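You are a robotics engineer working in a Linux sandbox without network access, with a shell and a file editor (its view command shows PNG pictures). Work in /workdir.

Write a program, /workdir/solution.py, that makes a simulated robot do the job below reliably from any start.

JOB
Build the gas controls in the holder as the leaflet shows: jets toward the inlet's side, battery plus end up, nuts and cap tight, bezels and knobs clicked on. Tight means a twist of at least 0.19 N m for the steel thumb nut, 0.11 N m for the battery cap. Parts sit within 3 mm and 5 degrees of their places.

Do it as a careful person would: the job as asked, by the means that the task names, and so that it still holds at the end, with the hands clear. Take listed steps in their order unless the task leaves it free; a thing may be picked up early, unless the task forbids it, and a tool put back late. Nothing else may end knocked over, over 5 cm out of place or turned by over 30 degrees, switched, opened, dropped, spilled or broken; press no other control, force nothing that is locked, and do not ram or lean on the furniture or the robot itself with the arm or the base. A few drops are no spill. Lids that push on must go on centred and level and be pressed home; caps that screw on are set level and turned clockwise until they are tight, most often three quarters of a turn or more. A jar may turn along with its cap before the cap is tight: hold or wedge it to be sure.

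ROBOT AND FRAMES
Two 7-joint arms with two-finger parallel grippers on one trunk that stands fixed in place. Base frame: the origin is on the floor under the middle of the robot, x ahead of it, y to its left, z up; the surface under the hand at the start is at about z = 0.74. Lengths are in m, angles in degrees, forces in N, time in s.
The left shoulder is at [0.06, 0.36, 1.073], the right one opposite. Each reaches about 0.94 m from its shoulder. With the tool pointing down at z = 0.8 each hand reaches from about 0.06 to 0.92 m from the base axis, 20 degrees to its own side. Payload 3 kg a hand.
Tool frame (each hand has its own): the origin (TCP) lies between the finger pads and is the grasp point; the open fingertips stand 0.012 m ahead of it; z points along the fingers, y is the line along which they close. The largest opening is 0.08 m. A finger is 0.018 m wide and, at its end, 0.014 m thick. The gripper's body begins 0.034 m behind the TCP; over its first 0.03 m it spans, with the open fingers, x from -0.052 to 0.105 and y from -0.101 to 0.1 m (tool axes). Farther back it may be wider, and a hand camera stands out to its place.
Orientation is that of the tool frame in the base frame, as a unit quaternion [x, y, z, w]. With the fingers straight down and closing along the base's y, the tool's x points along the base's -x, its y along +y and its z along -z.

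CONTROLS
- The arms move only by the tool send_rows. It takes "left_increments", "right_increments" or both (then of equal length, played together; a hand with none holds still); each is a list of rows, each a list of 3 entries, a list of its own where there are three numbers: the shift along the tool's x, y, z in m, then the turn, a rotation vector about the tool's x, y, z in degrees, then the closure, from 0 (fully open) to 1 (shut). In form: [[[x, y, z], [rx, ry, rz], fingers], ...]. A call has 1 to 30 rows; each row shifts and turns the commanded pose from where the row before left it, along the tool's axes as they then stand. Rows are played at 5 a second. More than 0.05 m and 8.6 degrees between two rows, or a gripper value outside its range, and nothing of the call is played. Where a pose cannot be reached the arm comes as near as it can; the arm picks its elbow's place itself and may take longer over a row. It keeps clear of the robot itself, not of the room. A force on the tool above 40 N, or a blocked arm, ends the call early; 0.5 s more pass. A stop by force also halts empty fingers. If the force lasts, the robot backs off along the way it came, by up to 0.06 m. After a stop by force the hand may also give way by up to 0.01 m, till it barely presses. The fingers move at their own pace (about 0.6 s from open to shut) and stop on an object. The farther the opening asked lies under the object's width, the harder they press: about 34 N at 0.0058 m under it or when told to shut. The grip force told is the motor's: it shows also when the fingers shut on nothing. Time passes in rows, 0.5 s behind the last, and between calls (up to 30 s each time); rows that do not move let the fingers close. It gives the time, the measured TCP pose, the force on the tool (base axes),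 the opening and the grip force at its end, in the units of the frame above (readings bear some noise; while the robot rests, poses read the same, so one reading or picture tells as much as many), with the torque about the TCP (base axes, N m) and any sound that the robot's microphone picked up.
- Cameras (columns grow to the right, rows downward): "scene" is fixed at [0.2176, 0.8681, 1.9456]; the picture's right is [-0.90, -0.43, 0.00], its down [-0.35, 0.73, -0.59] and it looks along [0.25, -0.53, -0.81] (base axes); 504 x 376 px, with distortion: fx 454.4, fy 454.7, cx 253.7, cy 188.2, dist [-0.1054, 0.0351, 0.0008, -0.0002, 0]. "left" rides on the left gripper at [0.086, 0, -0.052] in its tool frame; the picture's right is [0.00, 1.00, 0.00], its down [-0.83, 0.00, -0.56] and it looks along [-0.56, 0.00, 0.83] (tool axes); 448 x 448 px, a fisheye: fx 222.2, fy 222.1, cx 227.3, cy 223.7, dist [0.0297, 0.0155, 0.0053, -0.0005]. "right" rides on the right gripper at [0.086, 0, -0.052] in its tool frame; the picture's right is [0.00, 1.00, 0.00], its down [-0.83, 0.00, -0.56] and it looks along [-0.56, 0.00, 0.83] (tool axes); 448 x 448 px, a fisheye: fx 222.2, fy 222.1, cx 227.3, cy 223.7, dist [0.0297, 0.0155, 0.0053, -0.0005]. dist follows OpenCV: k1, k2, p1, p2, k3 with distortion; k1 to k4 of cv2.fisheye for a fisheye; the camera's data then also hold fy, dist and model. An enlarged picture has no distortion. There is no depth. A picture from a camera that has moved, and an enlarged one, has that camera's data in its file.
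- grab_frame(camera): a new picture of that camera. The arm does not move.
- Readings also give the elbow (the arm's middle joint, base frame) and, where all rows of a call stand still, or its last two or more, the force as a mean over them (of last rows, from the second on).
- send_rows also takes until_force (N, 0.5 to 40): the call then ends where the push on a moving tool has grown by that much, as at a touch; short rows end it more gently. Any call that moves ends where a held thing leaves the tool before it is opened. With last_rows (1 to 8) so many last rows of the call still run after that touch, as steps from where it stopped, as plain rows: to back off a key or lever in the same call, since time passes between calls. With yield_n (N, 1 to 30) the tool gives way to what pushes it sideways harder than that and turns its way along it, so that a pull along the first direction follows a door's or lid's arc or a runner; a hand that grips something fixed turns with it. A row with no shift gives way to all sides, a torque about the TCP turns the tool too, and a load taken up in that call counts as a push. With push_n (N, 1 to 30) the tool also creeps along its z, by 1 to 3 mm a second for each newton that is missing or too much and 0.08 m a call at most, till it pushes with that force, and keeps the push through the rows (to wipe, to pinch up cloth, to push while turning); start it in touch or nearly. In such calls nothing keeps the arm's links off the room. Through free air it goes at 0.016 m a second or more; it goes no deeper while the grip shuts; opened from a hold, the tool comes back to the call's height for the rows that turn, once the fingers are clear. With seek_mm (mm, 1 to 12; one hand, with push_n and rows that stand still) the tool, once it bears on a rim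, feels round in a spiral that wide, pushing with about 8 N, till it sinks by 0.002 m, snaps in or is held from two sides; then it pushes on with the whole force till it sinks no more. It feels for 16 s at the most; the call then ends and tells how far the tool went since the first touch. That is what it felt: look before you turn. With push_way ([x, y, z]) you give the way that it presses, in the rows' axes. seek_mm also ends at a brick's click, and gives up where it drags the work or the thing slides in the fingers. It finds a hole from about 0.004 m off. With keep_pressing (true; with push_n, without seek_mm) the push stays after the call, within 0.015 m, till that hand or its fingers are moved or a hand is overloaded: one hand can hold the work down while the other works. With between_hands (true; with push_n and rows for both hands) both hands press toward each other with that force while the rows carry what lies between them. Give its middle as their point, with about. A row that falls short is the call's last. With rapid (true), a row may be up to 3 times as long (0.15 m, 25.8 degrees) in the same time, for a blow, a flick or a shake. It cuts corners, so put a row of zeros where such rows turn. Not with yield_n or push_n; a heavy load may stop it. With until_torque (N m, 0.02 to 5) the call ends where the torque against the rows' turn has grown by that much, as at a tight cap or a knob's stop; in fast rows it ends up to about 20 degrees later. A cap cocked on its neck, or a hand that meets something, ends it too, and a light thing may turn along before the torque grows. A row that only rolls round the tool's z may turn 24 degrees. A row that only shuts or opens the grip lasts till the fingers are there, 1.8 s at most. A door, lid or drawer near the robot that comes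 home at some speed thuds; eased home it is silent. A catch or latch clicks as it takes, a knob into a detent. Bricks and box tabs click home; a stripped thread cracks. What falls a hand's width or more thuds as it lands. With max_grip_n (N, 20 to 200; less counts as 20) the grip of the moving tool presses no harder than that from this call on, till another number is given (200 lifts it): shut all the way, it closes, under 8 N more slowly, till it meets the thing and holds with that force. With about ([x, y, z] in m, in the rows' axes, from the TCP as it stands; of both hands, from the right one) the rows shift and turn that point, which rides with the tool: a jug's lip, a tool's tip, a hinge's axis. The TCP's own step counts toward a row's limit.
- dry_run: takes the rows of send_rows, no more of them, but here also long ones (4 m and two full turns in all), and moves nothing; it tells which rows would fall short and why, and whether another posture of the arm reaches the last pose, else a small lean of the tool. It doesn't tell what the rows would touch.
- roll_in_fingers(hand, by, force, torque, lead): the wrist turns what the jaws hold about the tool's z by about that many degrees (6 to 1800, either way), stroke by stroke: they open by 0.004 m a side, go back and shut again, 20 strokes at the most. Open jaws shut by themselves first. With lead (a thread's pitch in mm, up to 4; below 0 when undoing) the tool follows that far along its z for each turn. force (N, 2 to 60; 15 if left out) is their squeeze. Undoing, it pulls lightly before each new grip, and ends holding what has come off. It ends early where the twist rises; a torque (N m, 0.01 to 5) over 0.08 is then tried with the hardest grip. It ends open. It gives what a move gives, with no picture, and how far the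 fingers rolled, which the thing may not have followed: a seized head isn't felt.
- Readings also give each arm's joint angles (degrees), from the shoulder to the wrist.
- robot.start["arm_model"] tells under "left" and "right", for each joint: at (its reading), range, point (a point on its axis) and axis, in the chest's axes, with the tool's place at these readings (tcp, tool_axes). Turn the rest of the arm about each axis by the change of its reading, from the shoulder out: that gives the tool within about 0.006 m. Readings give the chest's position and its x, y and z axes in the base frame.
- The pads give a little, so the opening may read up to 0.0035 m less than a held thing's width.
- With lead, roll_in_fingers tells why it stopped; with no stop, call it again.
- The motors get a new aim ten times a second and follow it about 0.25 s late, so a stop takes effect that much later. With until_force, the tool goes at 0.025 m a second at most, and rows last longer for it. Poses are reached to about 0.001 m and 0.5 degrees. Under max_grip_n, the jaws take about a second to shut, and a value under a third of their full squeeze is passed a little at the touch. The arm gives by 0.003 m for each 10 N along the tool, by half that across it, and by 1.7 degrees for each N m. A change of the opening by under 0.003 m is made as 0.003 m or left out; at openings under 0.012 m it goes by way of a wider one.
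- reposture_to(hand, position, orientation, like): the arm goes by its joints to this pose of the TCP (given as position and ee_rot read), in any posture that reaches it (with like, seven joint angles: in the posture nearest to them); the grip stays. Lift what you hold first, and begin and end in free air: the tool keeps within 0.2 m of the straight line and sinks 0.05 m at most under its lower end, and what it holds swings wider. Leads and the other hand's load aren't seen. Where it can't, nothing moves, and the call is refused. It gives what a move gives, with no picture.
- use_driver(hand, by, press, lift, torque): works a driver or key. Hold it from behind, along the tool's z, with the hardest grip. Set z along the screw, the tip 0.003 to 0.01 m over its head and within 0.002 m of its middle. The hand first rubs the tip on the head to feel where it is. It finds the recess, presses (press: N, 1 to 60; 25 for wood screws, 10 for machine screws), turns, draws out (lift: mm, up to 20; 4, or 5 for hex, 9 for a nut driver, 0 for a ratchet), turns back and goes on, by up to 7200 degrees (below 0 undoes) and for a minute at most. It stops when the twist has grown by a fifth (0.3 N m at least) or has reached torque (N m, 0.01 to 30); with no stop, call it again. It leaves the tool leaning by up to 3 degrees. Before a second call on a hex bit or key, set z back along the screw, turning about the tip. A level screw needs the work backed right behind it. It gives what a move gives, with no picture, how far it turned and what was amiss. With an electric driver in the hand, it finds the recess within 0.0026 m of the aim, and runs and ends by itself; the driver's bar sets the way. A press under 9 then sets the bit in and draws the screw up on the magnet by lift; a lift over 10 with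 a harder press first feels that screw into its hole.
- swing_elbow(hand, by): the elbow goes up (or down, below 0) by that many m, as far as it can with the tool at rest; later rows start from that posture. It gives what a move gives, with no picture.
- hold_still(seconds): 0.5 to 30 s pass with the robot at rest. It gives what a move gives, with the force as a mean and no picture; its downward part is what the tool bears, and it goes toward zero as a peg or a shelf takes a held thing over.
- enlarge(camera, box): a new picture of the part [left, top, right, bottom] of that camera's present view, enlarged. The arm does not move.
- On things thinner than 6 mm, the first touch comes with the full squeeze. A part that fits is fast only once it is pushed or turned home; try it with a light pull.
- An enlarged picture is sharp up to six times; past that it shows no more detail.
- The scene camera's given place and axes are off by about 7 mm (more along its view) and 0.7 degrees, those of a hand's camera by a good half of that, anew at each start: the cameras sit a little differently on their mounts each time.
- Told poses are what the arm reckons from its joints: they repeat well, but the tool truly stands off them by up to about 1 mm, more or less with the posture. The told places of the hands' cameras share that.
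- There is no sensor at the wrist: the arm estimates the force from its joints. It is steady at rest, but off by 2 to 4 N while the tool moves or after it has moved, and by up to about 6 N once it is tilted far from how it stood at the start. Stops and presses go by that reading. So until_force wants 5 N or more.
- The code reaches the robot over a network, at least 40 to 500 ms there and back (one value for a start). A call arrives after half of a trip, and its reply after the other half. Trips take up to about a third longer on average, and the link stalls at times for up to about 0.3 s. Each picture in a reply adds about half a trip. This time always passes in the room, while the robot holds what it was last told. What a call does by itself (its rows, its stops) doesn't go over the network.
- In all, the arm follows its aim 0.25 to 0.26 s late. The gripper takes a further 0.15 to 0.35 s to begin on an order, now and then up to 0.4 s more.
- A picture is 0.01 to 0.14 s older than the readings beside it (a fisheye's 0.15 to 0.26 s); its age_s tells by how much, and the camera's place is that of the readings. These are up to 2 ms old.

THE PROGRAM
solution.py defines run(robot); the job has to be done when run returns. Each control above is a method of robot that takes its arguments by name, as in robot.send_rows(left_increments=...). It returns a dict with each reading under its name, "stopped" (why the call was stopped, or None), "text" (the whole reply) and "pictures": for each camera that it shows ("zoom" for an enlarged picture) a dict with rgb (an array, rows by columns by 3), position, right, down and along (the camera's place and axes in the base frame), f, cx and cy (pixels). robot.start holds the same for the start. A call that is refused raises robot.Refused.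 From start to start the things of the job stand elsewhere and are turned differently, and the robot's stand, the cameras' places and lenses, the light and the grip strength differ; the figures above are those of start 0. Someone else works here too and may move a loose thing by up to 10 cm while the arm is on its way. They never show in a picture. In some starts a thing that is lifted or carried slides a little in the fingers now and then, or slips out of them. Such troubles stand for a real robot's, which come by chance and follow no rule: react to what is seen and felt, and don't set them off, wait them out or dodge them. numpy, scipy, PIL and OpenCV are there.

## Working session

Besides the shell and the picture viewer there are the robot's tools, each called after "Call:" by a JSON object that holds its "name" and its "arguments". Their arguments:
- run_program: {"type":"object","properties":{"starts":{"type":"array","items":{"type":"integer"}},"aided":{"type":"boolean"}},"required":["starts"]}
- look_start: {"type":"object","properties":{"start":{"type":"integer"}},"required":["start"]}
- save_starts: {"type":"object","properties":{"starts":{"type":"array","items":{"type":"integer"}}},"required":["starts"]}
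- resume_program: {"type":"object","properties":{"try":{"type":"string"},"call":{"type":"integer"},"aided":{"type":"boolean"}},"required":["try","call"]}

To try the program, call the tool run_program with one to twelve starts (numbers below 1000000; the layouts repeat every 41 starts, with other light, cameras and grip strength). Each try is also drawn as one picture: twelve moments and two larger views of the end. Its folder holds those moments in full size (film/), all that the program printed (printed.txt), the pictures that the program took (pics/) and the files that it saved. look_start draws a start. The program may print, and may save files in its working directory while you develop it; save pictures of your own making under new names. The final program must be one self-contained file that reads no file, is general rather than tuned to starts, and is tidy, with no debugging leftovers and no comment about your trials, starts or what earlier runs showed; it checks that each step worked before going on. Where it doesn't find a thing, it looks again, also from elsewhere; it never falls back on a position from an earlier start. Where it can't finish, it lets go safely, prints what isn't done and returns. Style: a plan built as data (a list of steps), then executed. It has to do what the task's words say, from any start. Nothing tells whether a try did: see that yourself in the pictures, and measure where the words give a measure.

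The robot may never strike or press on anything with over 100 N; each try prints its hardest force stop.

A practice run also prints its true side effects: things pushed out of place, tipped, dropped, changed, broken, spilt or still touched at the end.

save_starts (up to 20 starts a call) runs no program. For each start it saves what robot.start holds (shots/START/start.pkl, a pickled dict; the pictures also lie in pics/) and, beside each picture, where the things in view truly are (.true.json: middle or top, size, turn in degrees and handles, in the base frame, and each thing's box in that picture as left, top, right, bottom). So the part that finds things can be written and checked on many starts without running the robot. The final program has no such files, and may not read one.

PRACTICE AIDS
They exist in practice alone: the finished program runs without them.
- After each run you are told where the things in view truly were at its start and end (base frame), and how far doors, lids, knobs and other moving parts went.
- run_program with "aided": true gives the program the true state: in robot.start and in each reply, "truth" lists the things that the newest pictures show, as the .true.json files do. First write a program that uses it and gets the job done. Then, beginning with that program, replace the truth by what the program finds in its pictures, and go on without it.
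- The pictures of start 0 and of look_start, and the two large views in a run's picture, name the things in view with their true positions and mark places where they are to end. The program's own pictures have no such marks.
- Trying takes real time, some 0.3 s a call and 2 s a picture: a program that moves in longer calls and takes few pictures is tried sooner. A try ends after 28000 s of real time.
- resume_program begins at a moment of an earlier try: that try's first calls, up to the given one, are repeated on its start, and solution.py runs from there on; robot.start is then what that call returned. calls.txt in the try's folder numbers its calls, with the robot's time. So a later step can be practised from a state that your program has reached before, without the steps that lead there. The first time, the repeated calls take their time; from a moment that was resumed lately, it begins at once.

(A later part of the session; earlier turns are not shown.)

```bash
cd /workdir && cat src/30_vision.py src/35_search.py
```

```text
# ---------------------------------------------------------------- pictures, and shapes fitted to their edges

# Ranges of brightness and of warmth, both against the table's grey.
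PAINTS = {"black": ((0, 0.68), (-0.2, 0.3)), "dark": ((0, 0.95), (-0.2, 0.2)), "steel": ((0.45, 9), (-0.2, 0.42)),
          "white": ((0.6, 9), (-0.15, 0.25)), "wood": ((0.5, 9), (0.11, 0.45)), "brass": ((0, 9), (0.27, 1)),
          "copper": ((0, 9), (0.12, 1)), "red": ((0, 9), (0.35, 1)), "teal": ((0, 9), (-1, -0.06)),
          "blue": ((0.15, 9), (-1, -0.25))}
WIDTHS = (8, 5, 3, 2, 1.2, 0.7, 0.4, 0.25)


def sample(image, uv):
    """The image at the pixels uv (..., 2)."""
    flat = np.asarray(uv, np.float32).reshape(-1, 2)
    count = len(flat)
    grid = np.resize(flat, (count // 1024 + 1, 1024, 2)) if count else np.zeros((1, 1, 2), np.float32)
    out = cv2.remap(image, grid, None, cv2.INTER_LINEAR, borderMode=cv2.BORDER_REPLICATE)
    return out.reshape(-1, *image.shape[2:])[:count].reshape(*np.shape(uv)[:-1], *image.shape[2:])


class View:
    """An enlarged picture with its camera's pose, the table's colour in it, and the (shape, pose) pairs that block it."""

    def __init__(self, picture, mount=np.eye(4), grey=(110, 110, 110), blockers=()):
        self.rgb = picture["rgb"]
        axes = Rotation.from_matrix(np.array([picture[k] for k in ("right", "down", "along")]).T).as_matrix()
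        self.told = pose(picture["position"], axes)
        self.camera = self.told @ mount
        self.f, self.centre = picture["f"], np.array([picture["cx"], picture["cy"]])
        self.grey, self.blockers = np.array(grey), list(blockers)
        self.smooth = cv2.GaussianBlur(self.rgb.astype(np.float32), (0, 0), 1.0)
        self.dx = cv2.Scharr(self.smooth, -1, 1, 0, scale=1 / 32)
        self.dy = cv2.Scharr(self.smooth, -1, 0, 1, scale=1 / 32)
        self.noise = float(np.median(np.linalg.norm(self.dx[::3, ::3], axis=2)))

    @property
    def eye(self):
        return self.camera[:3, 3]

    @property
    def tool(self):
        return self.told @ inverse(CAMERA)

    @property
    def scale(self):
        """About how many pixels a metre on the table takes."""
        return self.f / (self.eye[2] - TABLE)

    def project(self, points):
        local = (np.asarray(points) - self.eye) @ self.camera[:3, :3]
        return local[..., :2] / np.maximum(local[..., 2:], 1e-3) * self.f + self.centre

    def rays(self, uv):
        flat = (np.asarray(uv, float) - self.centre) / self.f
        return unit(np.concatenate([flat, np.ones_like(flat[..., :1])], -1) @ self.camera[:3, :3].T)

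    def on_level(self, uv, z):
        rays = self.rays(uv)
        return self.eye + rays * (z - self.eye[2]) / rays[..., 2:]

    def shows(self, points, blockers=()):
        """Which points lie in the picture, and behind none of its own blockers and none of the things given."""
        uv = self.project(points)
        seen = ((uv > 3) & (uv < np.array(self.rgb.shape[1::-1]) - 4)).all(-1)
        for shape, at, margin in [(*b, 0.7 * MM) for b in self.blockers] + [(t.shape, t.at, -0.5 * MM) for t in blockers]:
            if seen.any():
                back = inverse(at)
                seen[seen] = ~shape.hides(apply(back, points[seen]), apply(back, self.eye), margin)
        return seen

    def has_paint(self, uv, paint):
        colour = sample(self.smooth, uv) / self.grey
        warmth = (colour[..., 0] - colour[..., 2]) / (colour[..., 0] + colour[..., 2] + 0.05)
        (dim, bright), (cold, warm) = PAINTS[paint]
        return (colour.mean(-1) > dim) & (colour.mean(-1) < bright) & (warmth > cold) & (warmth < warm)

    @cached_property
    def edges(self):
        """The picture's edge pixels, their tangents, and their steepness."""
        xx, xy, yy = (self.dx ** 2).sum(2), (self.dx * self.dy).sum(2), (self.dy ** 2).sum(2)
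        steepness = np.sqrt((xx + yy) / 2 + np.hypot((xx - yy) / 2, xy))
        v, u = np.nonzero(steepness > 1.5 * self.noise + 0.7)
        angle = np.arctan2(2 * xy[v, u], xx[v, u] - yy[v, u]) / 2
        uv, normal, here = np.c_[u, v], np.c_[np.cos(angle), np.sin(angle)], steepness[v, u]
        peak = (here > sample(steepness, uv + normal)) & (here >= sample(steepness, uv - normal))
        return uv[peak], normal[peak] @ [[0, 1], [-1, 0]], here[peak] - 1.5 * self.noise

    def outline(self, shape, at, every=1, blockers=()):
        """The shape's visible edge points and their tangents, in the base frame."""
        points, tangents = shape.edges_from(apply(inverse(at), self.eye), every)
        points, tangents = apply(at, points), tangents @ at[:3, :3].T
        seen = self.shows(points, blockers)
        return points[seen], tangents[seen]

    def normals(self, points, tangents):
        """Pixels, edge normals in the picture, and the pixels along them that a shift of one metre gives."""
        local = (points - self.eye) @ self.camera[:3, :3]
        uv = local[:, :2] / local[:, 2:] * self.f + self.centre
        along = unit(self.project(points + 1e-4 * tangents) - uv)
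        normal = np.c_[-along[:, 1], along[:, 0]]
        slope = np.c_[normal, -(normal * local[:, :2]).sum(1) / local[:, 2]] * self.f / local[:, 2:]
        return uv, normal, slope @ self.camera[:3, :3].T

    def nearest_edges(self, uv, normal, sigma):
        """How far along its normal each point is from an edge of the picture, and the trust in that."""
        steps = np.arange(-np.ceil(2.5 * sigma) - 1, np.ceil(2.5 * sigma) + 2)
        line = uv[:, None] + steps[:, None] * normal[:, None]
        dx, dy = sample(self.dx, line), sample(self.dy, line)
        nx, ny = normal[:, :1, None].astype(np.float32), normal[:, 1:, None].astype(np.float32)
        across = np.sqrt(((dx * nx + dy * ny) ** 2).sum(2))
        aslant = ((dy * nx - dx * ny) ** 2).sum(2)[:, 1:-1]
        before, here, after = across[:, :-2], across[:, 1:-1], across[:, 2:]
        peak = (here > before) & (here >= after)
        where = steps[1:-1] + np.where(peak, (after - before) / (2 * (2 * here - before - after) + 1e-6), 0)
        clear = np.maximum(here - 1.5 * self.noise, 0)
        weight = peak * clear / (clear + 2.0) * (here ** 2 / (here ** 2 + aslant + 1e-6)) ** 4
        weight = weight * np.exp(-0.5 * (where / sigma) ** 2)
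        total = weight.sum(1)
        return (weight * where).sum(1) / (total + 1e-9), np.minimum(total, weight.max(1) * 1.5)

    def misfit(self, points, tangents, width):
        """For edge points: the way in which the picture can move each, how far it would (m), and the trust in that."""
        uv, normal, slope = self.normals(points, tangents)
        scale = np.median(np.linalg.norm(slope, axis=1))
        offset, weight = self.nearest_edges(uv, normal, max(width * MM * scale, 1.0))
        return slope / scale, offset / scale, weight


def nudge(step):
    """A small shift and turn, given as six numbers."""
    return pose(step[:3], cv2.Rodrigues(np.array(step[3:], float))[0])


def fit(shape, at, views, widths, free=EVERY_WAY, blockers=(), axes=np.eye(3), every=1):
    """Move a shape till its edges lie on those of the pictures; widths tells how far to look (mm), stage by stage.

    free lists the shifts (0 to 2) and turns (3 to 5) that may change, along the given axes.
    Gives the pose, and the share of the edges that were found.
    """
    free, support = list(free), 0.0
    damping = np.array([1.0] * 3 + [min(shape.radius, 0.015) ** 2] * 3)[free] * 0.002
    for width in widths:
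        back = inverse(at)
        outlines = [(view, *view.outline(shape, at, every * (1 + (width > 1)), blockers)) for view in views]
        outlines = [(view, apply(back, p), t @ back[:3, :3].T) for view, p, t in outlines if len(p)]
        if not outlines:
            return at, 0.0
        for _ in range(3):
            centre = apply(at, shape.middle)
            points = [apply(at, p) for _, p, _ in outlines]
            misfits = [view.misfit(p, t @ at[:3, :3].T, width) for p, (view, _, t) in zip(points, outlines)]
            ways, offsets, weights = map(np.concatenate, zip(*misfits))
            rows = np.c_[ways @ axes, np.cross(np.vstack(points) - centre, ways) @ axes][:, free]
            step = np.zeros(6)
            step[free] = np.linalg.solve(rows.T * weights @ rows + np.diag(damping * (weights.sum() + 1)),
                                         rows.T * weights @ offsets)
            at = about(centre, nudge([*axes @ step[:3], *axes @ step[3:]])) @ at
            support = float(weights.mean())
    return at, support


def refit(shape, at, views, free=EVERY_WAY, blockers=(), axes=np.eye(3), widest=3):
    """Fit a shape that is about in place to close pictures: the best of fits that look ever farther for its edges."""
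    fits = []
    for widths in (WIDTHS[first:] for first, width in enumerate(WIDTHS[:-1]) if width <= widest):
        shifted, _ = fit(shape, at, views, widths[:2], [way for way in free if way in SHIFTS], blockers, axes)
        fits.append(fit(shape, shifted, views, widths[len(widths) > 3:], free, blockers, axes))
    return max(fits, key=lambda found: found[1])


def fit_mount(shape, at, views):
    """How a camera sits on its mount, from pictures of a level, fixed shape. Gives that, the pose and the support."""
    mount, support = np.eye(4), 0.0
    for width in np.repeat((4, 3, 2, 1.5, 1, 0.7, 0.5, 0.35, 0.25), 3):
        rows, offsets, weights = [], [], []
        for view in views:
            view.camera = view.told @ mount
            points, tangents = view.outline(shape, at)
            if len(points):
                ways, offset, weight = view.misfit(points, tangents, width)
                axes = view.camera[:3, :3]
                rows.append(np.c_[ways, np.cross(points - at[:3, 3], ways)[:, 2],
                                  -ways @ axes, -np.cross(points - view.eye, ways) @ axes])
                offsets.append(offset)
                weights.append(weight)
        if not rows:
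            break
        rows, offsets, weights = np.vstack(rows), np.concatenate(offsets), np.concatenate(weights)
        damping = np.diag([1, 1, 1, 0.01, 1, 1, 1, 0.04, 0.04, 0.04])
        step = np.linalg.solve(rows.T * weights @ rows + damping, rows.T * weights @ offsets)
        at = about(at[:3, 3], nudge([*step[:3], 0, 0, step[3]])) @ at
        mount, support = mount @ nudge(step[4:]), float(weights.mean())
    return mount, at, support


def likeness(shape, at, views, blockers=()):
    """How well the pictures' colours agree with the shape's paints, from 0 to 1."""
    agree = {}
    for view in views:
        eye = apply(inverse(at), view.eye)
        seen = ((unit(eye - shape.dabs) * shape.facing).sum(1) > 0.3) & ~shape.hides(shape.dabs, eye)
        seen[seen] = view.shows(apply(at, shape.dabs[seen]), blockers)
        for paint in np.unique(shape.paints[seen]):
            uv = view.project(apply(at, shape.dabs[seen & (shape.paints == paint)]))
            agree.setdefault(paint, []).extend(view.has_paint(uv, paint))
    weights = [min(len(dabs), 25) for dabs in agree.values()]
    return float(np.average([np.mean(dabs) for dabs in agree.values()], weights=weights)) if agree else 0.0


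# ---------------------------------------------------------------- finding things whose pose isn't known

DIRECTIONS = 8


def edge_cells(points, tangents, centre, cell):
    """The direction, row and column of level edges in a grid whose cell (0, 0) lies at centre."""
    direction = np.round(np.arctan2(tangents[:, 1], tangents[:, 0]) / np.pi * DIRECTIONS).astype(int) % DIRECTIONS
    return direction, *np.round((points[:, :2] - centre[:2]) / cell).astype(int).T


def fresh_edges(view, things):
    """The view's edges that belong to none of the things."""
    known = np.zeros(view.rgb.shape[:2], np.uint8)
    for shape, at in [(thing.shape, thing.at) for thing in things] + view.blockers:
        for corners, _ in shape.solids:
            if (apply(inverse(view.camera) @ at, corners)[:, 2] > 0.005).all():
                hull = cv2.convexHull(np.clip(view.project(apply(at, corners)), -9999, 9999).astype(np.int32))
                is_board = shape.paints[0] == "wood" and np.ptp(corners[:, 0]) > 0.15
                cv2.drawContours(known, [hull], 0, 1, 1 if is_board else -1)
        u, v = view.project(view.outline(shape, at)[0]).astype(int).T
        known[v, u] = 1
    uv, tangents, steepness = view.edges
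    away = cv2.distanceTransform(1 - known, cv2.DIST_L2, 3)[uv[:, 1], uv[:, 0]] > 2 + 1.5 * MM * view.scale
    return uv[away], tangents[away], steepness[away]


def edge_grid(views, things, centre, cell, half):
    """For each direction, how near the cells of a level grid round centre are to such a fresh edge."""
    grid = np.zeros((DIRECTIONS, 2 * half + 1, 2 * half + 1), np.float32)
    for view in views:
        uv, tangents, steepness = fresh_edges(view, things)
        points = view.on_level(uv, centre[2])
        direction, i, j = edge_cells(points, view.on_level(uv + tangents, centre[2]) - points, centre, cell)
        inside = (np.abs(i) <= half) & (np.abs(j) <= half)
        np.maximum.at(grid, (direction[inside], i[inside] + half, j[inside] + half), (steepness / (steepness + 3))[inside])
    grid = np.maximum(grid, 0.7 * np.maximum(np.roll(grid, 1, 0), np.roll(grid, -1, 0)))
    grid = np.maximum(grid, 0.8 * ndimage.maximum_filter(grid, (1, 3, 3)))
    return grid - ndimage.gaussian_filter(grid.mean(0), 2)


def correlate(grid, cells, reach):
    """How well edge cells lie on the grid's edges, summed, for each shift by up to reach cells."""
    direction, i, j = cells
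    windows = sliding_window_view(grid, (2 * reach + 1, 2 * reach + 1), axis=(1, 2))
    half = windows.shape[1] // 2
    inside = (np.abs(i) <= half) & (np.abs(j) <= half)
    return windows[direction[inside], i[inside] + half, j[inside] + half].sum(0)


@dataclass
class Match:
    thing: Thing
    support: float = 0.0
    likeness: float = 0.0
    length: float = 0.0

    @property
    def good(self):
        return self.support > 0.36 and self.likeness > 0.55

    @property
    def score(self):
        return (self.support - 0.2) * self.likeness * self.length ** 0.25


def judge(kind, at, views, blockers, widths, free=EVERY_WAY):
    """Fit a kind from a guess, and tell how well it explains the pictures."""
    at, support = fit(kind.shape, at, views, widths, free, blockers, every=2)
    if kind is KNOB:
        spins = [at @ turn("z", spin) for spin in range(0, 360, 8)]
        at = max(spins, key=lambda spun: found_length(POINTER, spun, views, 0.6, [Thing(kind, spun), *blockers]))
        at, support = fit(kind.shape, at, views, (0.8, widths[-1]), free, blockers, every=2)
    length = kind.shape.spacing * sum(len(view.outline(kind.shape, at, 1, blockers)[0]) for view in views)
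    return Match(Thing(kind, at), support, likeness(kind.shape, at, views, blockers), length)


def levelled(thing, views, blockers):
    """A thing that seems all but level, fitted as level if the pictures bear that out, and not sunk into its support."""
    axis, up = thing.at[:3, 2], UP * np.sign(thing.at[2, 2])
    if angle_between(axis, up) > 8:
        return thing
    (at, support), (_, askew) = (fit(thing.shape, at, views, WIDTHS[-3:], (0, 1, 2, 5), blockers)
                                 for at in (about(thing.middle, swing(axis, up)) @ thing.at, thing.at))
    if support < 0.88 * askew and angle_between(axis, up) > 1.5:
        return thing
    raised = [Thing(thing.kind, shift(0, 0, by * MM) @ at) for by in np.arange(0, 4, 0.5)]
    return next((t for t in raised if clearance(t.corners, blockers) > -0.8 * MM), raised[0])


def plausible(thing, views, things):
    """Whether a thing has room to be where it seems, and has its edges found in every direction, not along one line."""
    inner = apply(thing.at, 0.7 * thing.shape.skin + 0.3 * thing.shape.middle)
    buried = [inner[:, 2] < TABLE - MM] + [other.shape.depth(apply(inverse(other.at), inner)) < 0 for other in things]
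    twice = any(other.kind is thing.kind and np.linalg.norm(other.middle - thing.middle) < 0.02 for other in things)
    weakest = 0.0
    for view in views:
        points, tangents = view.outline(thing.shape, thing.at, 1, things)
        if len(points) > 10:
            normals, trust = view.normals(points, tangents)[1], view.misfit(points, tangents, 0.5)[2]
            shares = np.linalg.solve(normals.T @ normals + 0.01 * np.eye(2), normals.T * trust @ normals)
            weakest += np.linalg.eigvals(shares).real.min() / len(views)
    return np.any(buried, axis=0).mean() < 0.15 and not twice and weakest > 0.25


def found_length(shape, at, views, width, blockers):
    outlines = [(view, *view.outline(shape, at, 1, blockers)) for view in views]
    return sum((view.misfit(p, t, width)[2] - 0.2).sum() for view, p, t in outlines if len(p))


def find_flat(kind, level, guess, reach, turns, views, blockers):
    """Look for a large thing on the table by the edges of its face at level, near a guess and turned from it."""
    shape, cell = kind.shape, 3 * MM
    face = np.flatnonzero(np.abs(shape.points[:, 2] - level) < 2 * MM)
    face = face[::max(1, len(face) // 120)]
    centre, reach = guess[:3, 3] + level * UP, int(reach / cell)
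    grid = edge_grid(views, blockers, centre, cell, reach + int(np.linalg.norm(shape.points[face], axis=1).max() / cell) + 2)
    guesses = []
    for at in [guess @ turn("z", by) for by in turns]:
        scores = correlate(grid, edge_cells(apply(at, shape.points[face]), shape.tangents[face] @ at[:3, :3].T, centre, cell), reach)
        for i, j in peaks(scores, 3, 4):
            guesses.append((scores[i, j], shift((i - reach) * cell, (j - reach) * cell) @ at))
    guesses = [at for _, at in sorted(guesses, key=lambda g: -g[0])[:40]]
    guesses = sorted(guesses, key=lambda at: -likeness(shape, at, views))[:3] + guesses[:3]
    return max((judge(kind, at, views, blockers, (4, 2, 1), ON_LEVEL) for at in guesses), key=lambda match: match.score)


def peaks(scores, count, apart):
    """The places of the highest scores that lie apart."""
    scores, places = scores.copy(), []
    for _ in range(count):
        i, j = np.unravel_index(scores.argmax(), scores.shape)
        places.append((i, j))
        scores[max(i - apart, 0):i + apart + 1, max(j - apart, 0):j + apart + 1] = -np.inf
    return places


def attitudes(kind):
    """The ways in which a small part may be lying."""
    if kind is VALVE:
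        rests = [np.eye(4), turn("y", 90), turn("y", -90), turn("x", 90), turn("x", -41)]
        return [turn("z", spin) @ rest for rest in rests for spin in range(0, 360, 15)]
    tilts = np.arange(0, 91 if kind is SPACER else 181, 22.5)
    return [turn("z", spin) @ turn("y", tilt) for tilt in tilts
            for spin in np.linspace(0, 360, max(1, round(16 * np.sin(np.radians(tilt)))), endpoint=False)]


def identify(spot, views, things):
    """The part that lies near a spot which the first view shows, or None."""
    cell, reach = 1.3 * MM, 24
    things = [t for t in things if t.shape.depth(apply(inverse(t.at), spot[None]))[0] < 0.09]
    grids = [edge_grid([view], things, spot, cell, reach + 60) for view in views]
    column = spot + np.outer(np.arange(0, 0.12, 3 * MM), UP)
    top = max([np.flatnonzero(t.shape.depth(apply(inverse(t.at), column)) < 0.02).max(initial=0) for t in things], default=0)
    rises = np.arange(0, max(top, 1) * 3 * MM + MM, 3 * MM)
    slants = [(view.eye - spot)[:2] / (view.eye - spot)[2] for view in views]
    matches = []
    for kind in SMALL_PARTS:
        guesses = []
        for attitude in attitudes(kind):
            at = pose(spot - apply(attitude, kind.shape.middle)) @ attitude
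            at[2, 3] += TABLE - apply(at, kind.shape.corners)[:, 2].min()
            scores, count = 0.0, 1
            for view, grid, slant in zip(views, grids, slants):
                points, tangents = kind.shape.edges_from(apply(inverse(at), view.eye), 3)
                level = view.on_level(view.project(apply(at, points)), spot[2])
                onward = view.on_level(view.project(apply(at, points + 0.1 * MM * tangents)), spot[2])
                seen = correlate(grid, edge_cells(level, onward - level, spot, cell), reach)
                scores = scores + np.array([np.roll(seen, np.round(rise * (slant - slants[0]) / cell).astype(int), (0, 1))
                                            for rise in rises])
                count += len(points)
            k, i, j = np.unravel_index(scores.argmax(), scores.shape)
            by = (np.array([i, j]) - reach) * cell + rises[k] * slants[0]
            guesses.append((scores.max() / count, shift(*by, rises[k]) @ at))
        guesses = [at for _, at in sorted(guesses, key=lambda g: -g[0])[:12]]
        rough = [at for at in guesses if likeness(kind.shape, at, views, things) > 0.45][:5]
        rough = sorted((fit(kind.shape, at, views, (2, 1.2, 0.6), blockers=things, every=2) for at in rough), key=lambda f: -f[1])
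        matches += [judge(kind, at, views, things, (0.6, 0.35)) for at, _ in rough[:2]]
    matches = [match for match in matches if match.good and plausible(match.thing, views, things)]
    return levelled(max(matches, key=lambda match: match.score).thing, views, things) if matches else None


def unexplained(view, things, holder, least):
    """The spots on the holder's table where the view has fresh edges that run in all directions."""
    uv, tangents, steepness = fresh_edges(view, things)
    contrast = (steepness / (sample(view.smooth, uv).mean(1) + 30)) ** 2
    x, y, _ = apply(inverse(holder), view.on_level(uv, TABLE + 0.012)).T
    weights = contrast / (contrast + 0.04 ** 2) * ((np.abs(x) < 0.585) & (y > -0.32) & (y < 0.42)) * view.scale * MM
    spread = np.zeros(view.rgb.shape, np.float32)
    spread[uv[:, 1], uv[:, 0]] = weights[:, None] * tangents[:, (0, 0, 1)] * tangents[:, (0, 1, 1)]
    xx, xy, yy = cv2.split(cv2.GaussianBlur(spread, (0, 0), 0.015 * view.scale, borderType=cv2.BORDER_CONSTANT))
    density = (xx + yy) / 2 - np.hypot((xx - yy) / 2, xy)
    density[density < ndimage.maximum_filter(density, 5)] = 0
    places = [(u, v) for v, u in peaks(density, 12, int(0.02 * view.scale)) if density[v, u] > least]
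    return [view.on_level(place, TABLE + 0.012) for place in places]
```

```bash
cd /workdir && cat src/40_arm.py src/60_bench.py
```

```text
# ---------------------------------------------------------------- an arm with its hand and camera

DOWN = turn("y", 180)
CAMERA = shift(0.0864, 0, -0.052) @ turn("z", 90) @ turn("x", -34.21)
OPEN = 0.08


class Trouble(Exception):
    """A step did not go as planned."""


def twist_and_swing(t):
    """A tool's orientation as a turn about the vertical (degrees) and then a lean (rotation vector)."""
    lean = swing(-UP, t[:3, 2])
    return heading(-(lean[:3, :3].T @ t[:3, 0])), rotation_vector(lean)


def upright(tool):
    """A tool's pose without its lean."""
    return pose(tool[:3, 3]) @ turn("z", twist_and_swing(tool)[0]) @ DOWN


class Kinematics:
    """The arm's joints, for judging many poses at once."""

    def __init__(self, start, hand):
        model = start["arm_model"][hand]
        chest = pose(start["chest position"], np.array(start["chest axes"]).T)
        self.zero = np.radians(model["at"])
        self.limits = np.radians(model["range"])
        self.points = apply(chest, model["point"])
        self.axes = unit(np.array(model["axis"]) @ chest[:3, :3].T)
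        self.tool = chest @ pose(model["tcp"], np.array(model["tool_axes"]).T)
        self.shoulder = self.points[0]
        self.side = self.axes[0, 2]

    def forward(self, q):
        """Tool poses, and each joint's point and axis, for joint angles q (n, 7)."""
        t = np.tile(np.eye(4), (len(q), 1, 1))
        points, axes = [], []
        for j in range(7):
            points.append(t[:, :3, :3] @ self.points[j] + t[:, :3, 3])
            axes.append(t[:, :3, :3] @ self.axes[j])
            step = np.tile(np.eye(4), (len(q), 1, 1))
            step[:, :3, :3] = Rotation.from_rotvec(np.outer(q[:, j] - self.zero[j], self.axes[j])).as_matrix()
            step[:, :3, 3] = self.points[j] - step[:, :3, :3] @ self.points[j]
            t = t @ step
        return t @ self.tool, np.stack(points, 1), np.stack(axes, 1)

    def solve(self, goals):
        """Elbow-up joint angles for the poses, and whether they reach them within the joints' ranges, with a bent wrist."""
        goals = np.asarray(goals)
        out = goals[:, :3, 3] - self.shoulder
        q = np.tile(np.radians([0, 10, 0, 105, 0, 65, 0.0]), (len(goals), 1))
        q[:, 0] = self.side * np.arctan2(out[:, 1], out[:, 0])
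        q[:, 6] = q[:, 0] - self.side * np.arctan2(-goals[:, 1, 1], goals[:, 0, 1]) - self.side * np.pi / 2
        rest = np.array([0, 0, 0.3, 0, 0, 0, 0])
        for _ in range(24):
            t, points, axes = self.forward(q)
            turns = Rotation.from_matrix(goals[:, :3, :3] @ t[:, :3, :3].transpose(0, 2, 1)).as_rotvec()
            error = np.c_[goals[:, :3, 3] - t[:, :3, 3], 0.3 * turns]
            if np.abs(error).max() < 0.2 * MM:
                break
            jacobian = np.concatenate([np.cross(axes, t[:, None, :3, 3] - points), 0.3 * axes], 2)
            normal = jacobian @ jacobian.transpose(0, 2, 1) + np.diag(1e-4 + rest ** 2)
            step = np.linalg.solve(normal, jacobian @ error[..., None] - (rest ** 2 * q)[..., None])[..., 0]
            q = q + step / np.maximum(np.abs(step).max(1, keepdims=True) / 0.5, 1)
            q[:, 3] = np.maximum(q[:, 3], np.radians(31))
        middle = self.limits[6].mean()
        q[:, 6] = (q[:, 6] - middle + np.pi) % (2 * np.pi) - np.pi + middle
        inside = ((q > self.limits[:, 0] + 0.06) & (q < self.limits[:, 1] - 0.06)).all(1)
        inside &= (q[:, 5] > np.radians(8)) & (np.abs(q[:, 4]) < np.radians(110))
        clear_of_trunk = (goals[:, 0] @ CAMERA[:, 3] > 0.26) & (goals[:, 0, 3] > 0.26)
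        return q, inside & clear_of_trunk & (np.linalg.norm(error, axis=1) < 0.5 * MM)

    def wrist_points(self, q):
        """For each posture, points on the skin of the wrist's bend."""
        _, points, axes = self.forward(q)
        ball = unit(np.array(list(product((-1, 0, 1), repeat=3)))) * 0.06
        return np.concatenate([(points[:, 5] + side * axes[:, 5])[:, None] + ball for side in (-0.05, 0.05)], 1)


class Arm:
    """Moves one hand, keeps track of its commanded pose and of what it holds, and takes its pictures."""

    def __init__(self, robot, hand):
        self.robot, self.hand = robot, hand
        self.kinematics = Kinematics(robot.start, hand)
        self.lens = robot.start["pictures"][hand]
        self.mount, self.grey = np.eye(4), np.median(self.lens["rgb"], axis=(0, 1))
        self.aim = View(self.lens).told @ inverse(CAMERA)
        self.reply, self.bias = robot.start, np.zeros(3)
        self.opening = OPEN
        self.held, self.sounds = None, ""
        self.rest = pose((0.36, np.sign(self.kinematics.shoulder[1]) * 0.52, 1.1)) @ DOWN

    def read(self, name):
        return np.array(self.reply[f"{self.hand}_{name}"], float)

    @property
    def measured(self):
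        return pose(self.read("position") + self.bias, Rotation.from_quat(self.read("ee_rot")).as_matrix())

    @property
    def gap(self):
        return float(self.read("finger_gap"))

    def reaches(self, poses):
        return self.kinematics.solve(poses)[1]

    def rows(self, poses):
        rows, last = [], self.aim
        for t in poses:
            step = inverse(last) @ t
            closure = float(np.clip(1 - self.opening / OPEN, 0, 1))
            rows.append([step[:3, 3].tolist(), np.degrees(rotation_vector(step)).tolist(), closure])
            last = t
        return {f"{self.hand}_increments": rows}

    def follow(self, poses, **options):
        """Play the poses as rows. Gives the reason of a stop, or None."""
        for first in range(0, len(poses), 30):
            batch = poses[first:first + 30]
            self.reply = self.robot.send_rows(**self.rows(batch), **options)
            self.aim = batch[-1]
            self.sounds += self.reply.get("heard") or ""
            if self.reply["stopped"] or "push_n" in options or "is now the measured" in self.reply["text"]:
                self.aim = self.measured
            if self.reply["stopped"]:
                return self.reply["stopped"]
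        return None

    def command(self, control, **options):
        """Run one of the robot's own motions."""
        self.reply = getattr(self.robot, control)(hand=self.hand, **options)
        self.aim = self.measured

    def path(self, goals, step=0.04, degrees=8.0):
        """Poses from the commanded one through the goals, turning the way round that the wrist allows."""
        q, _ = self.kinematics.solve([self.aim, *goals])
        q[0] = np.radians(self.read("joint angles"))
        wrist = np.degrees(q[:, 0] - q[:, 6]) * self.kinematics.side
        poses = []
        for a, b, expected in zip([self.aim, *goals], goals, np.diff(wrist)):
            (twist, lean), (twist_b, lean_b) = twist_and_swing(a), twist_and_swing(b)
            by = wrap(twist_b - twist)
            by = expected + wrap(by - expected) if abs(by) > 15 or abs(expected) > 270 else by
            sweep = abs(by) + np.degrees(np.linalg.norm(lean_b - lean))
            count = int(max(1, np.ceil(distance(a, b) / step), np.ceil(sweep / degrees)))
            for k in np.arange(1, count + 1) / count:
                leaning = pose(a[:3, 3] + k * (b[:3, 3] - a[:3, 3]), cv2.Rodrigues(lean + k * (lean_b - lean))[0])
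                poses.append(leaning @ turn("z", twist + k * by) @ DOWN)
        return poses

    def move(self, *goals, step=0.04):
        """Go through the goals in free air, and come to rest at the last."""
        for way in (goals, goals[-1:]):
            stopped = self.follow(self.path(way, step) + [goals[-1]] * 3)
            if not stopped and distance(self.measured, goals[-1]) < 3 * MM:
                return
            self.aim = self.measured
            if stopped:
                break
        raise Trouble(f"the {self.hand} hand did not get there ({stopped or 'out of reach'})")

    def home_in(self, goal, way):
        """Come to a pose along a direction, in ever shorter legs, each of which makes up for the error of the last."""
        for left in (9, 5, 2, 0):
            leg = pose(-way * left * MM) @ goal
            if self.follow(self.path([leg], 4 * MM) + [leg], until_force=9):
                raise Trouble(f"the {self.hand} hand met something")
            if left:
                self.aim = self.measured

    def press(self, depth, force, step=1.5 * MM):
        """Go down by depth at most, till the push has grown by force. Tells whether it did."""
        count = int(np.ceil(depth / step))
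        poses = [shift(0, 0, -depth * k / count) @ self.aim for k in range(1, count + 1)]
        return bool(self.follow(poses, until_force=force))

    def seek(self):
        """Press down and feel round for a hole. Tells whether one was felt."""
        return bool(self.follow([self.aim] * 5, push_n=10, seek_mm=3, push_way=(-UP @ self.aim[:3, :3]).tolist()))

    def set_opening(self, opening):
        self.opening = opening
        self.follow([self.aim] * 5)

    def faces(self, point):
        return angle_between(apply(inverse(self.aim @ CAMERA), point), UP) < 56

    def look(self, point, half):
        """An enlarged picture that spans half metres to each side of the point."""
        local = apply(inverse(self.aim @ CAMERA @ self.mount), point)
        flat = (local[:2] + [[-half, 0], [half, 0]]) / max(local[2], 0.02)
        reach = np.maximum(np.linalg.norm(flat, axis=1, keepdims=True), 1e-9)
        angle = np.arctan(reach)
        bent = angle * np.polyval([*self.lens["dist"][::-1], 1], angle ** 2)
        (left, a), (right, b) = flat / reach * bent * self.lens["f"] + (self.lens["cx"], self.lens["cy"])
        left, row = np.clip([left, (a + b) / 2 - 8], 0, self.lens["rgb"].shape[0] - 41)
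        box = [left, row, np.clip(right, left + 40, self.lens["rgb"].shape[1] - 1), row + 16]
        view = View(self.robot.enlarge(camera=self.hand, box=list(map(float, box)))["pictures"]["zoom"], self.mount, self.grey)
        view.blockers = gripper(view.tool, max(self.gap, self.held.width if self.held else 0))
        self.bias += 0.15 * (view.tool - self.measured)[:3, 3]
        return view


# ---------------------------------------------------------------- knowing where everything is

class Bench:
    """The two arms, and what is known of the things on the table."""

    def __init__(self, robot):
        self.arms = [Arm(robot, hand) for hand in HANDS]
        self.things = []
        self.holder = None

    def others(self, *things):
        return [thing for thing in self.things if thing not in things]

    def nearest_arm(self, point):
        return min(self.arms, key=lambda arm: np.linalg.norm(point - arm.kinematics.shoulder))

    def missing(self, kinds):
        return [kind for kind in kinds if sum(thing.kind is kind for thing in self.things) < kind.count]

    def travel(self, arm, goal):
        """Bring a hand to a pose by a clear way, with the other hand at rest."""
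        for other in self.arms:
            if other is not arm and goal is not arm.rest and distance(other.aim, other.rest) > 0.01:
                self.travel(other, other.rest)
        arm.move(*plan_route(arm, goal, self.others(arm.held and arm.held.thing)))
        if abs(arm.read("joint angles")[2]) > 35 and headroom(arm, goal) > 0.08:
            arm.command("swing_elbow", by=0.2)
            arm.move(goal)

    def go_on(self, arm, stops):
        """Bring an empty hand to the next of the stops to which it has a clear way."""
        arm.opening = OPEN
        for stop in islice(stops, 3):
            with suppress(Trouble):
                return self.travel(arm, stop)
        return self.travel(arm, next(stops))

    def find_holder(self):
        """Find the holder by its two blue seats."""
        for (x, y), arm in product(((0.6, 0.04), (0.6, 0.25), (0.6, -0.2), (0.45, 0.0), (0.8, 0.0)), self.arms):
            centre = np.array([x, y, TABLE])
            self.go_on(arm, vantages(arm, centre, 0.45, []))
            view = arm.look(centre, 0.36)
            view.grey = arm.grey = np.median(view.rgb, axis=(0, 1))
            blue = view.has_paint(np.indices(view.rgb.shape[:2]).T, "blue").T
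            _, _, sizes, middles = cv2.connectedComponentsWithStats(blue.T.astype(np.uint8))
            seats = view.on_level(middles[1:][sizes[1:, cv2.CC_STAT_AREA] > 100], TABLE + 0.032)
            for a, b in product(seats, seats):
                if a[1] > b[1] and abs(np.linalg.norm(a - b) - 2 * SEAT * MM) < 0.025:
                    guess = pose(((a + b) / 2 * (1, 1, 0)) + TABLE * UP) @ turn("z", heading(b - a))
                    match = find_flat(HOLDER, 12 * MM, guess, 0.02, np.arange(-3, 3.1, 1), [view], [])
                    if match.support > 0.25 and match.likeness > 0.6:
                        self.holder = Thing(HOLDER, match.thing.at, loose=False)
                        self.things.append(self.holder)
                        return
        raise Trouble("the holder was not found")

    def calibrate(self, arm):
        """Find how the hand's camera sits, from pictures of the nearer seat."""
        side = np.sign(arm.kinematics.shoulder[1])
        seat, views = apply(self.holder.at, (-side * SEAT * MM, 0, 0.03)), []
        for yaw, lean, slope in ((0, -25, 0), (0, 0, 5), (0, 22, 35), (60, 0, 30), (-50, -22, 10), (-70, 15, 35),
                                 (-140, 0, 30), (-150, -20, 5)):
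            offset = apply(turn("z", yaw * side) @ turn("y", -slope), 0.24 * UP)
            tool = sight(seat, offset, yaw * side, lean)
            tool = shift(0, 0, max(0.0, 0.11 - headroom(arm, tool))) @ tool
            with suppress(Trouble):
                if arm.reaches([tool])[0]:
                    self.travel(arm, tool)
                    views.append(arm.look(seat, 0.055))
        arm.mount, at, support = fit_mount(HOLDER.shape, self.holder.at, views)
        if support < 0.25:
            raise Trouble(f"the {arm.hand} camera does not see the holder clearly")
        self.holder.at = at

    def patches(self):
        return [apply(self.holder.at, (x, y, 0)) for x in (-0.45, -0.15, 0.15, 0.45)
                for y in ((-0.12, 0.2) if x in (-0.45, 0.15) else (0.2, -0.12))]

    def find_large_things(self, kinds, first=(-0.05, 0.0)):
        views = []
        for centre in self.patches():
            arm = self.nearest_arm(centre)
            self.go_on(arm, vantages(arm, centre, 0.36, self.things, first))
            views.append((arm, arm.look(centre, 0.21)))
        for arm in self.arms:
            grey = np.median([view.rgb[::4, ::4] for seer, view in views if seer is arm], axis=(0, 1, 2))
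            arm.grey[:] = grey
            for view in [view for seer, view in views if seer is arm]:
                view.grey = grey
        for kind in kinds:
            level, near, reach, turns = LARGE_THINGS[kind]
            match = find_flat(kind, level * MM, self.holder.at @ near, reach, turns, [view for _, view in views], self.things)
            if match.good:
                match.thing.loose = bool(kind.grips)
                self.things.append(match.thing)

    def scan(self, centre, half=0.2, least=0.02, first=(-0.05, 0.0)):
        """Look over a patch of the table from two places: strike off the parts that are gone, and add the new ones."""
        arm = self.nearest_arm(centre)
        stops = vantages(arm, centre, 0.24 + half / 2, self.things, first)
        self.go_on(arm, stops)
        wide = arm.look(centre, half)
        for thing in [t for t in self.things if t.loose and t.kind in SMALL_PARTS]:
            blockers = self.others(thing)
            if np.abs(thing.middle - centre).max() < half * 0.9 and wide.shows(thing.corners, blockers).mean() > 0.9:
                match = judge(thing.kind, thing.at, [wide], blockers, (2, 1.2, 0.7), (0, 1))
                if match.support < 0.25 or match.likeness < 0.45 or distance(match.thing.at, thing.at) > 5 * MM:
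                    self.things.remove(thing)
        spots = [spot for spot in unexplained(wide, self.things, self.holder.at, least) if np.abs(spot - centre).max() < half]
        if spots:
            views = [arm.look(spot, 0.062) for spot in spots]
            self.go_on(arm, stops)
            for spot, view in zip(spots, views):
                thing = identify(spot, [view, arm.look(spot, 0.062)], self.things)
                if thing:
                    self.things.append(thing)

    def search(self, kinds, rounds=3):
        """Look over the whole table while any of the kinds is missing, each round from elsewhere and for fainter signs."""
        for least, first in ((0.014, (-0.12, 0.12)), (0.009, (-0.12, -0.12)), (0.005, (0.0, 0.0)))[:rounds]:
            large = [kind for kind in self.missing(kinds) if kind in LARGE_THINGS]
            if large:
                self.find_large_things(large, first)
            alike = [thing.middle for thing in self.things if thing.kind in self.missing(kinds)]
            for centre in sorted(self.patches(), key=lambda c: sum(np.linalg.norm(c - middle) for middle in alike)):
                if any(kind in SMALL_PARTS for kind in self.missing(kinds)):
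                    self.scan(centre, least=least, first=first)

    def survey(self):
        self.find_holder()
        for arm in self.arms:
            self.calibrate(arm)
        self.find_large_things(list(LARGE_THINGS))
        self.search(LARGE_THINGS, rounds=2)
        for centre in self.patches():
            self.scan(centre)
        self.search(SMALL_PARTS, rounds=1)


# For each: the height of its face (mm), where on the bench it belongs, how far from there to look, and at what turns.
LARGE_THINGS = {STRIP: (20, shift(0, 0.03), 0.33, range(0, 360, 2)),
                MANIFOLD: (20, shift(0, 0.0), 0.33, range(0, 360, 2)),
                PEG_BOARD: (14, shift(-0.335, 0.02), 0.25, range(-46, 47, 2)),
                PLAIN_BOARD: (14, shift(0.335, 0.02), 0.25, range(-46, 47, 2)),
                LEAFLET: (0, shift(0, 0.28), 0.22, range(-20, 21))}
```

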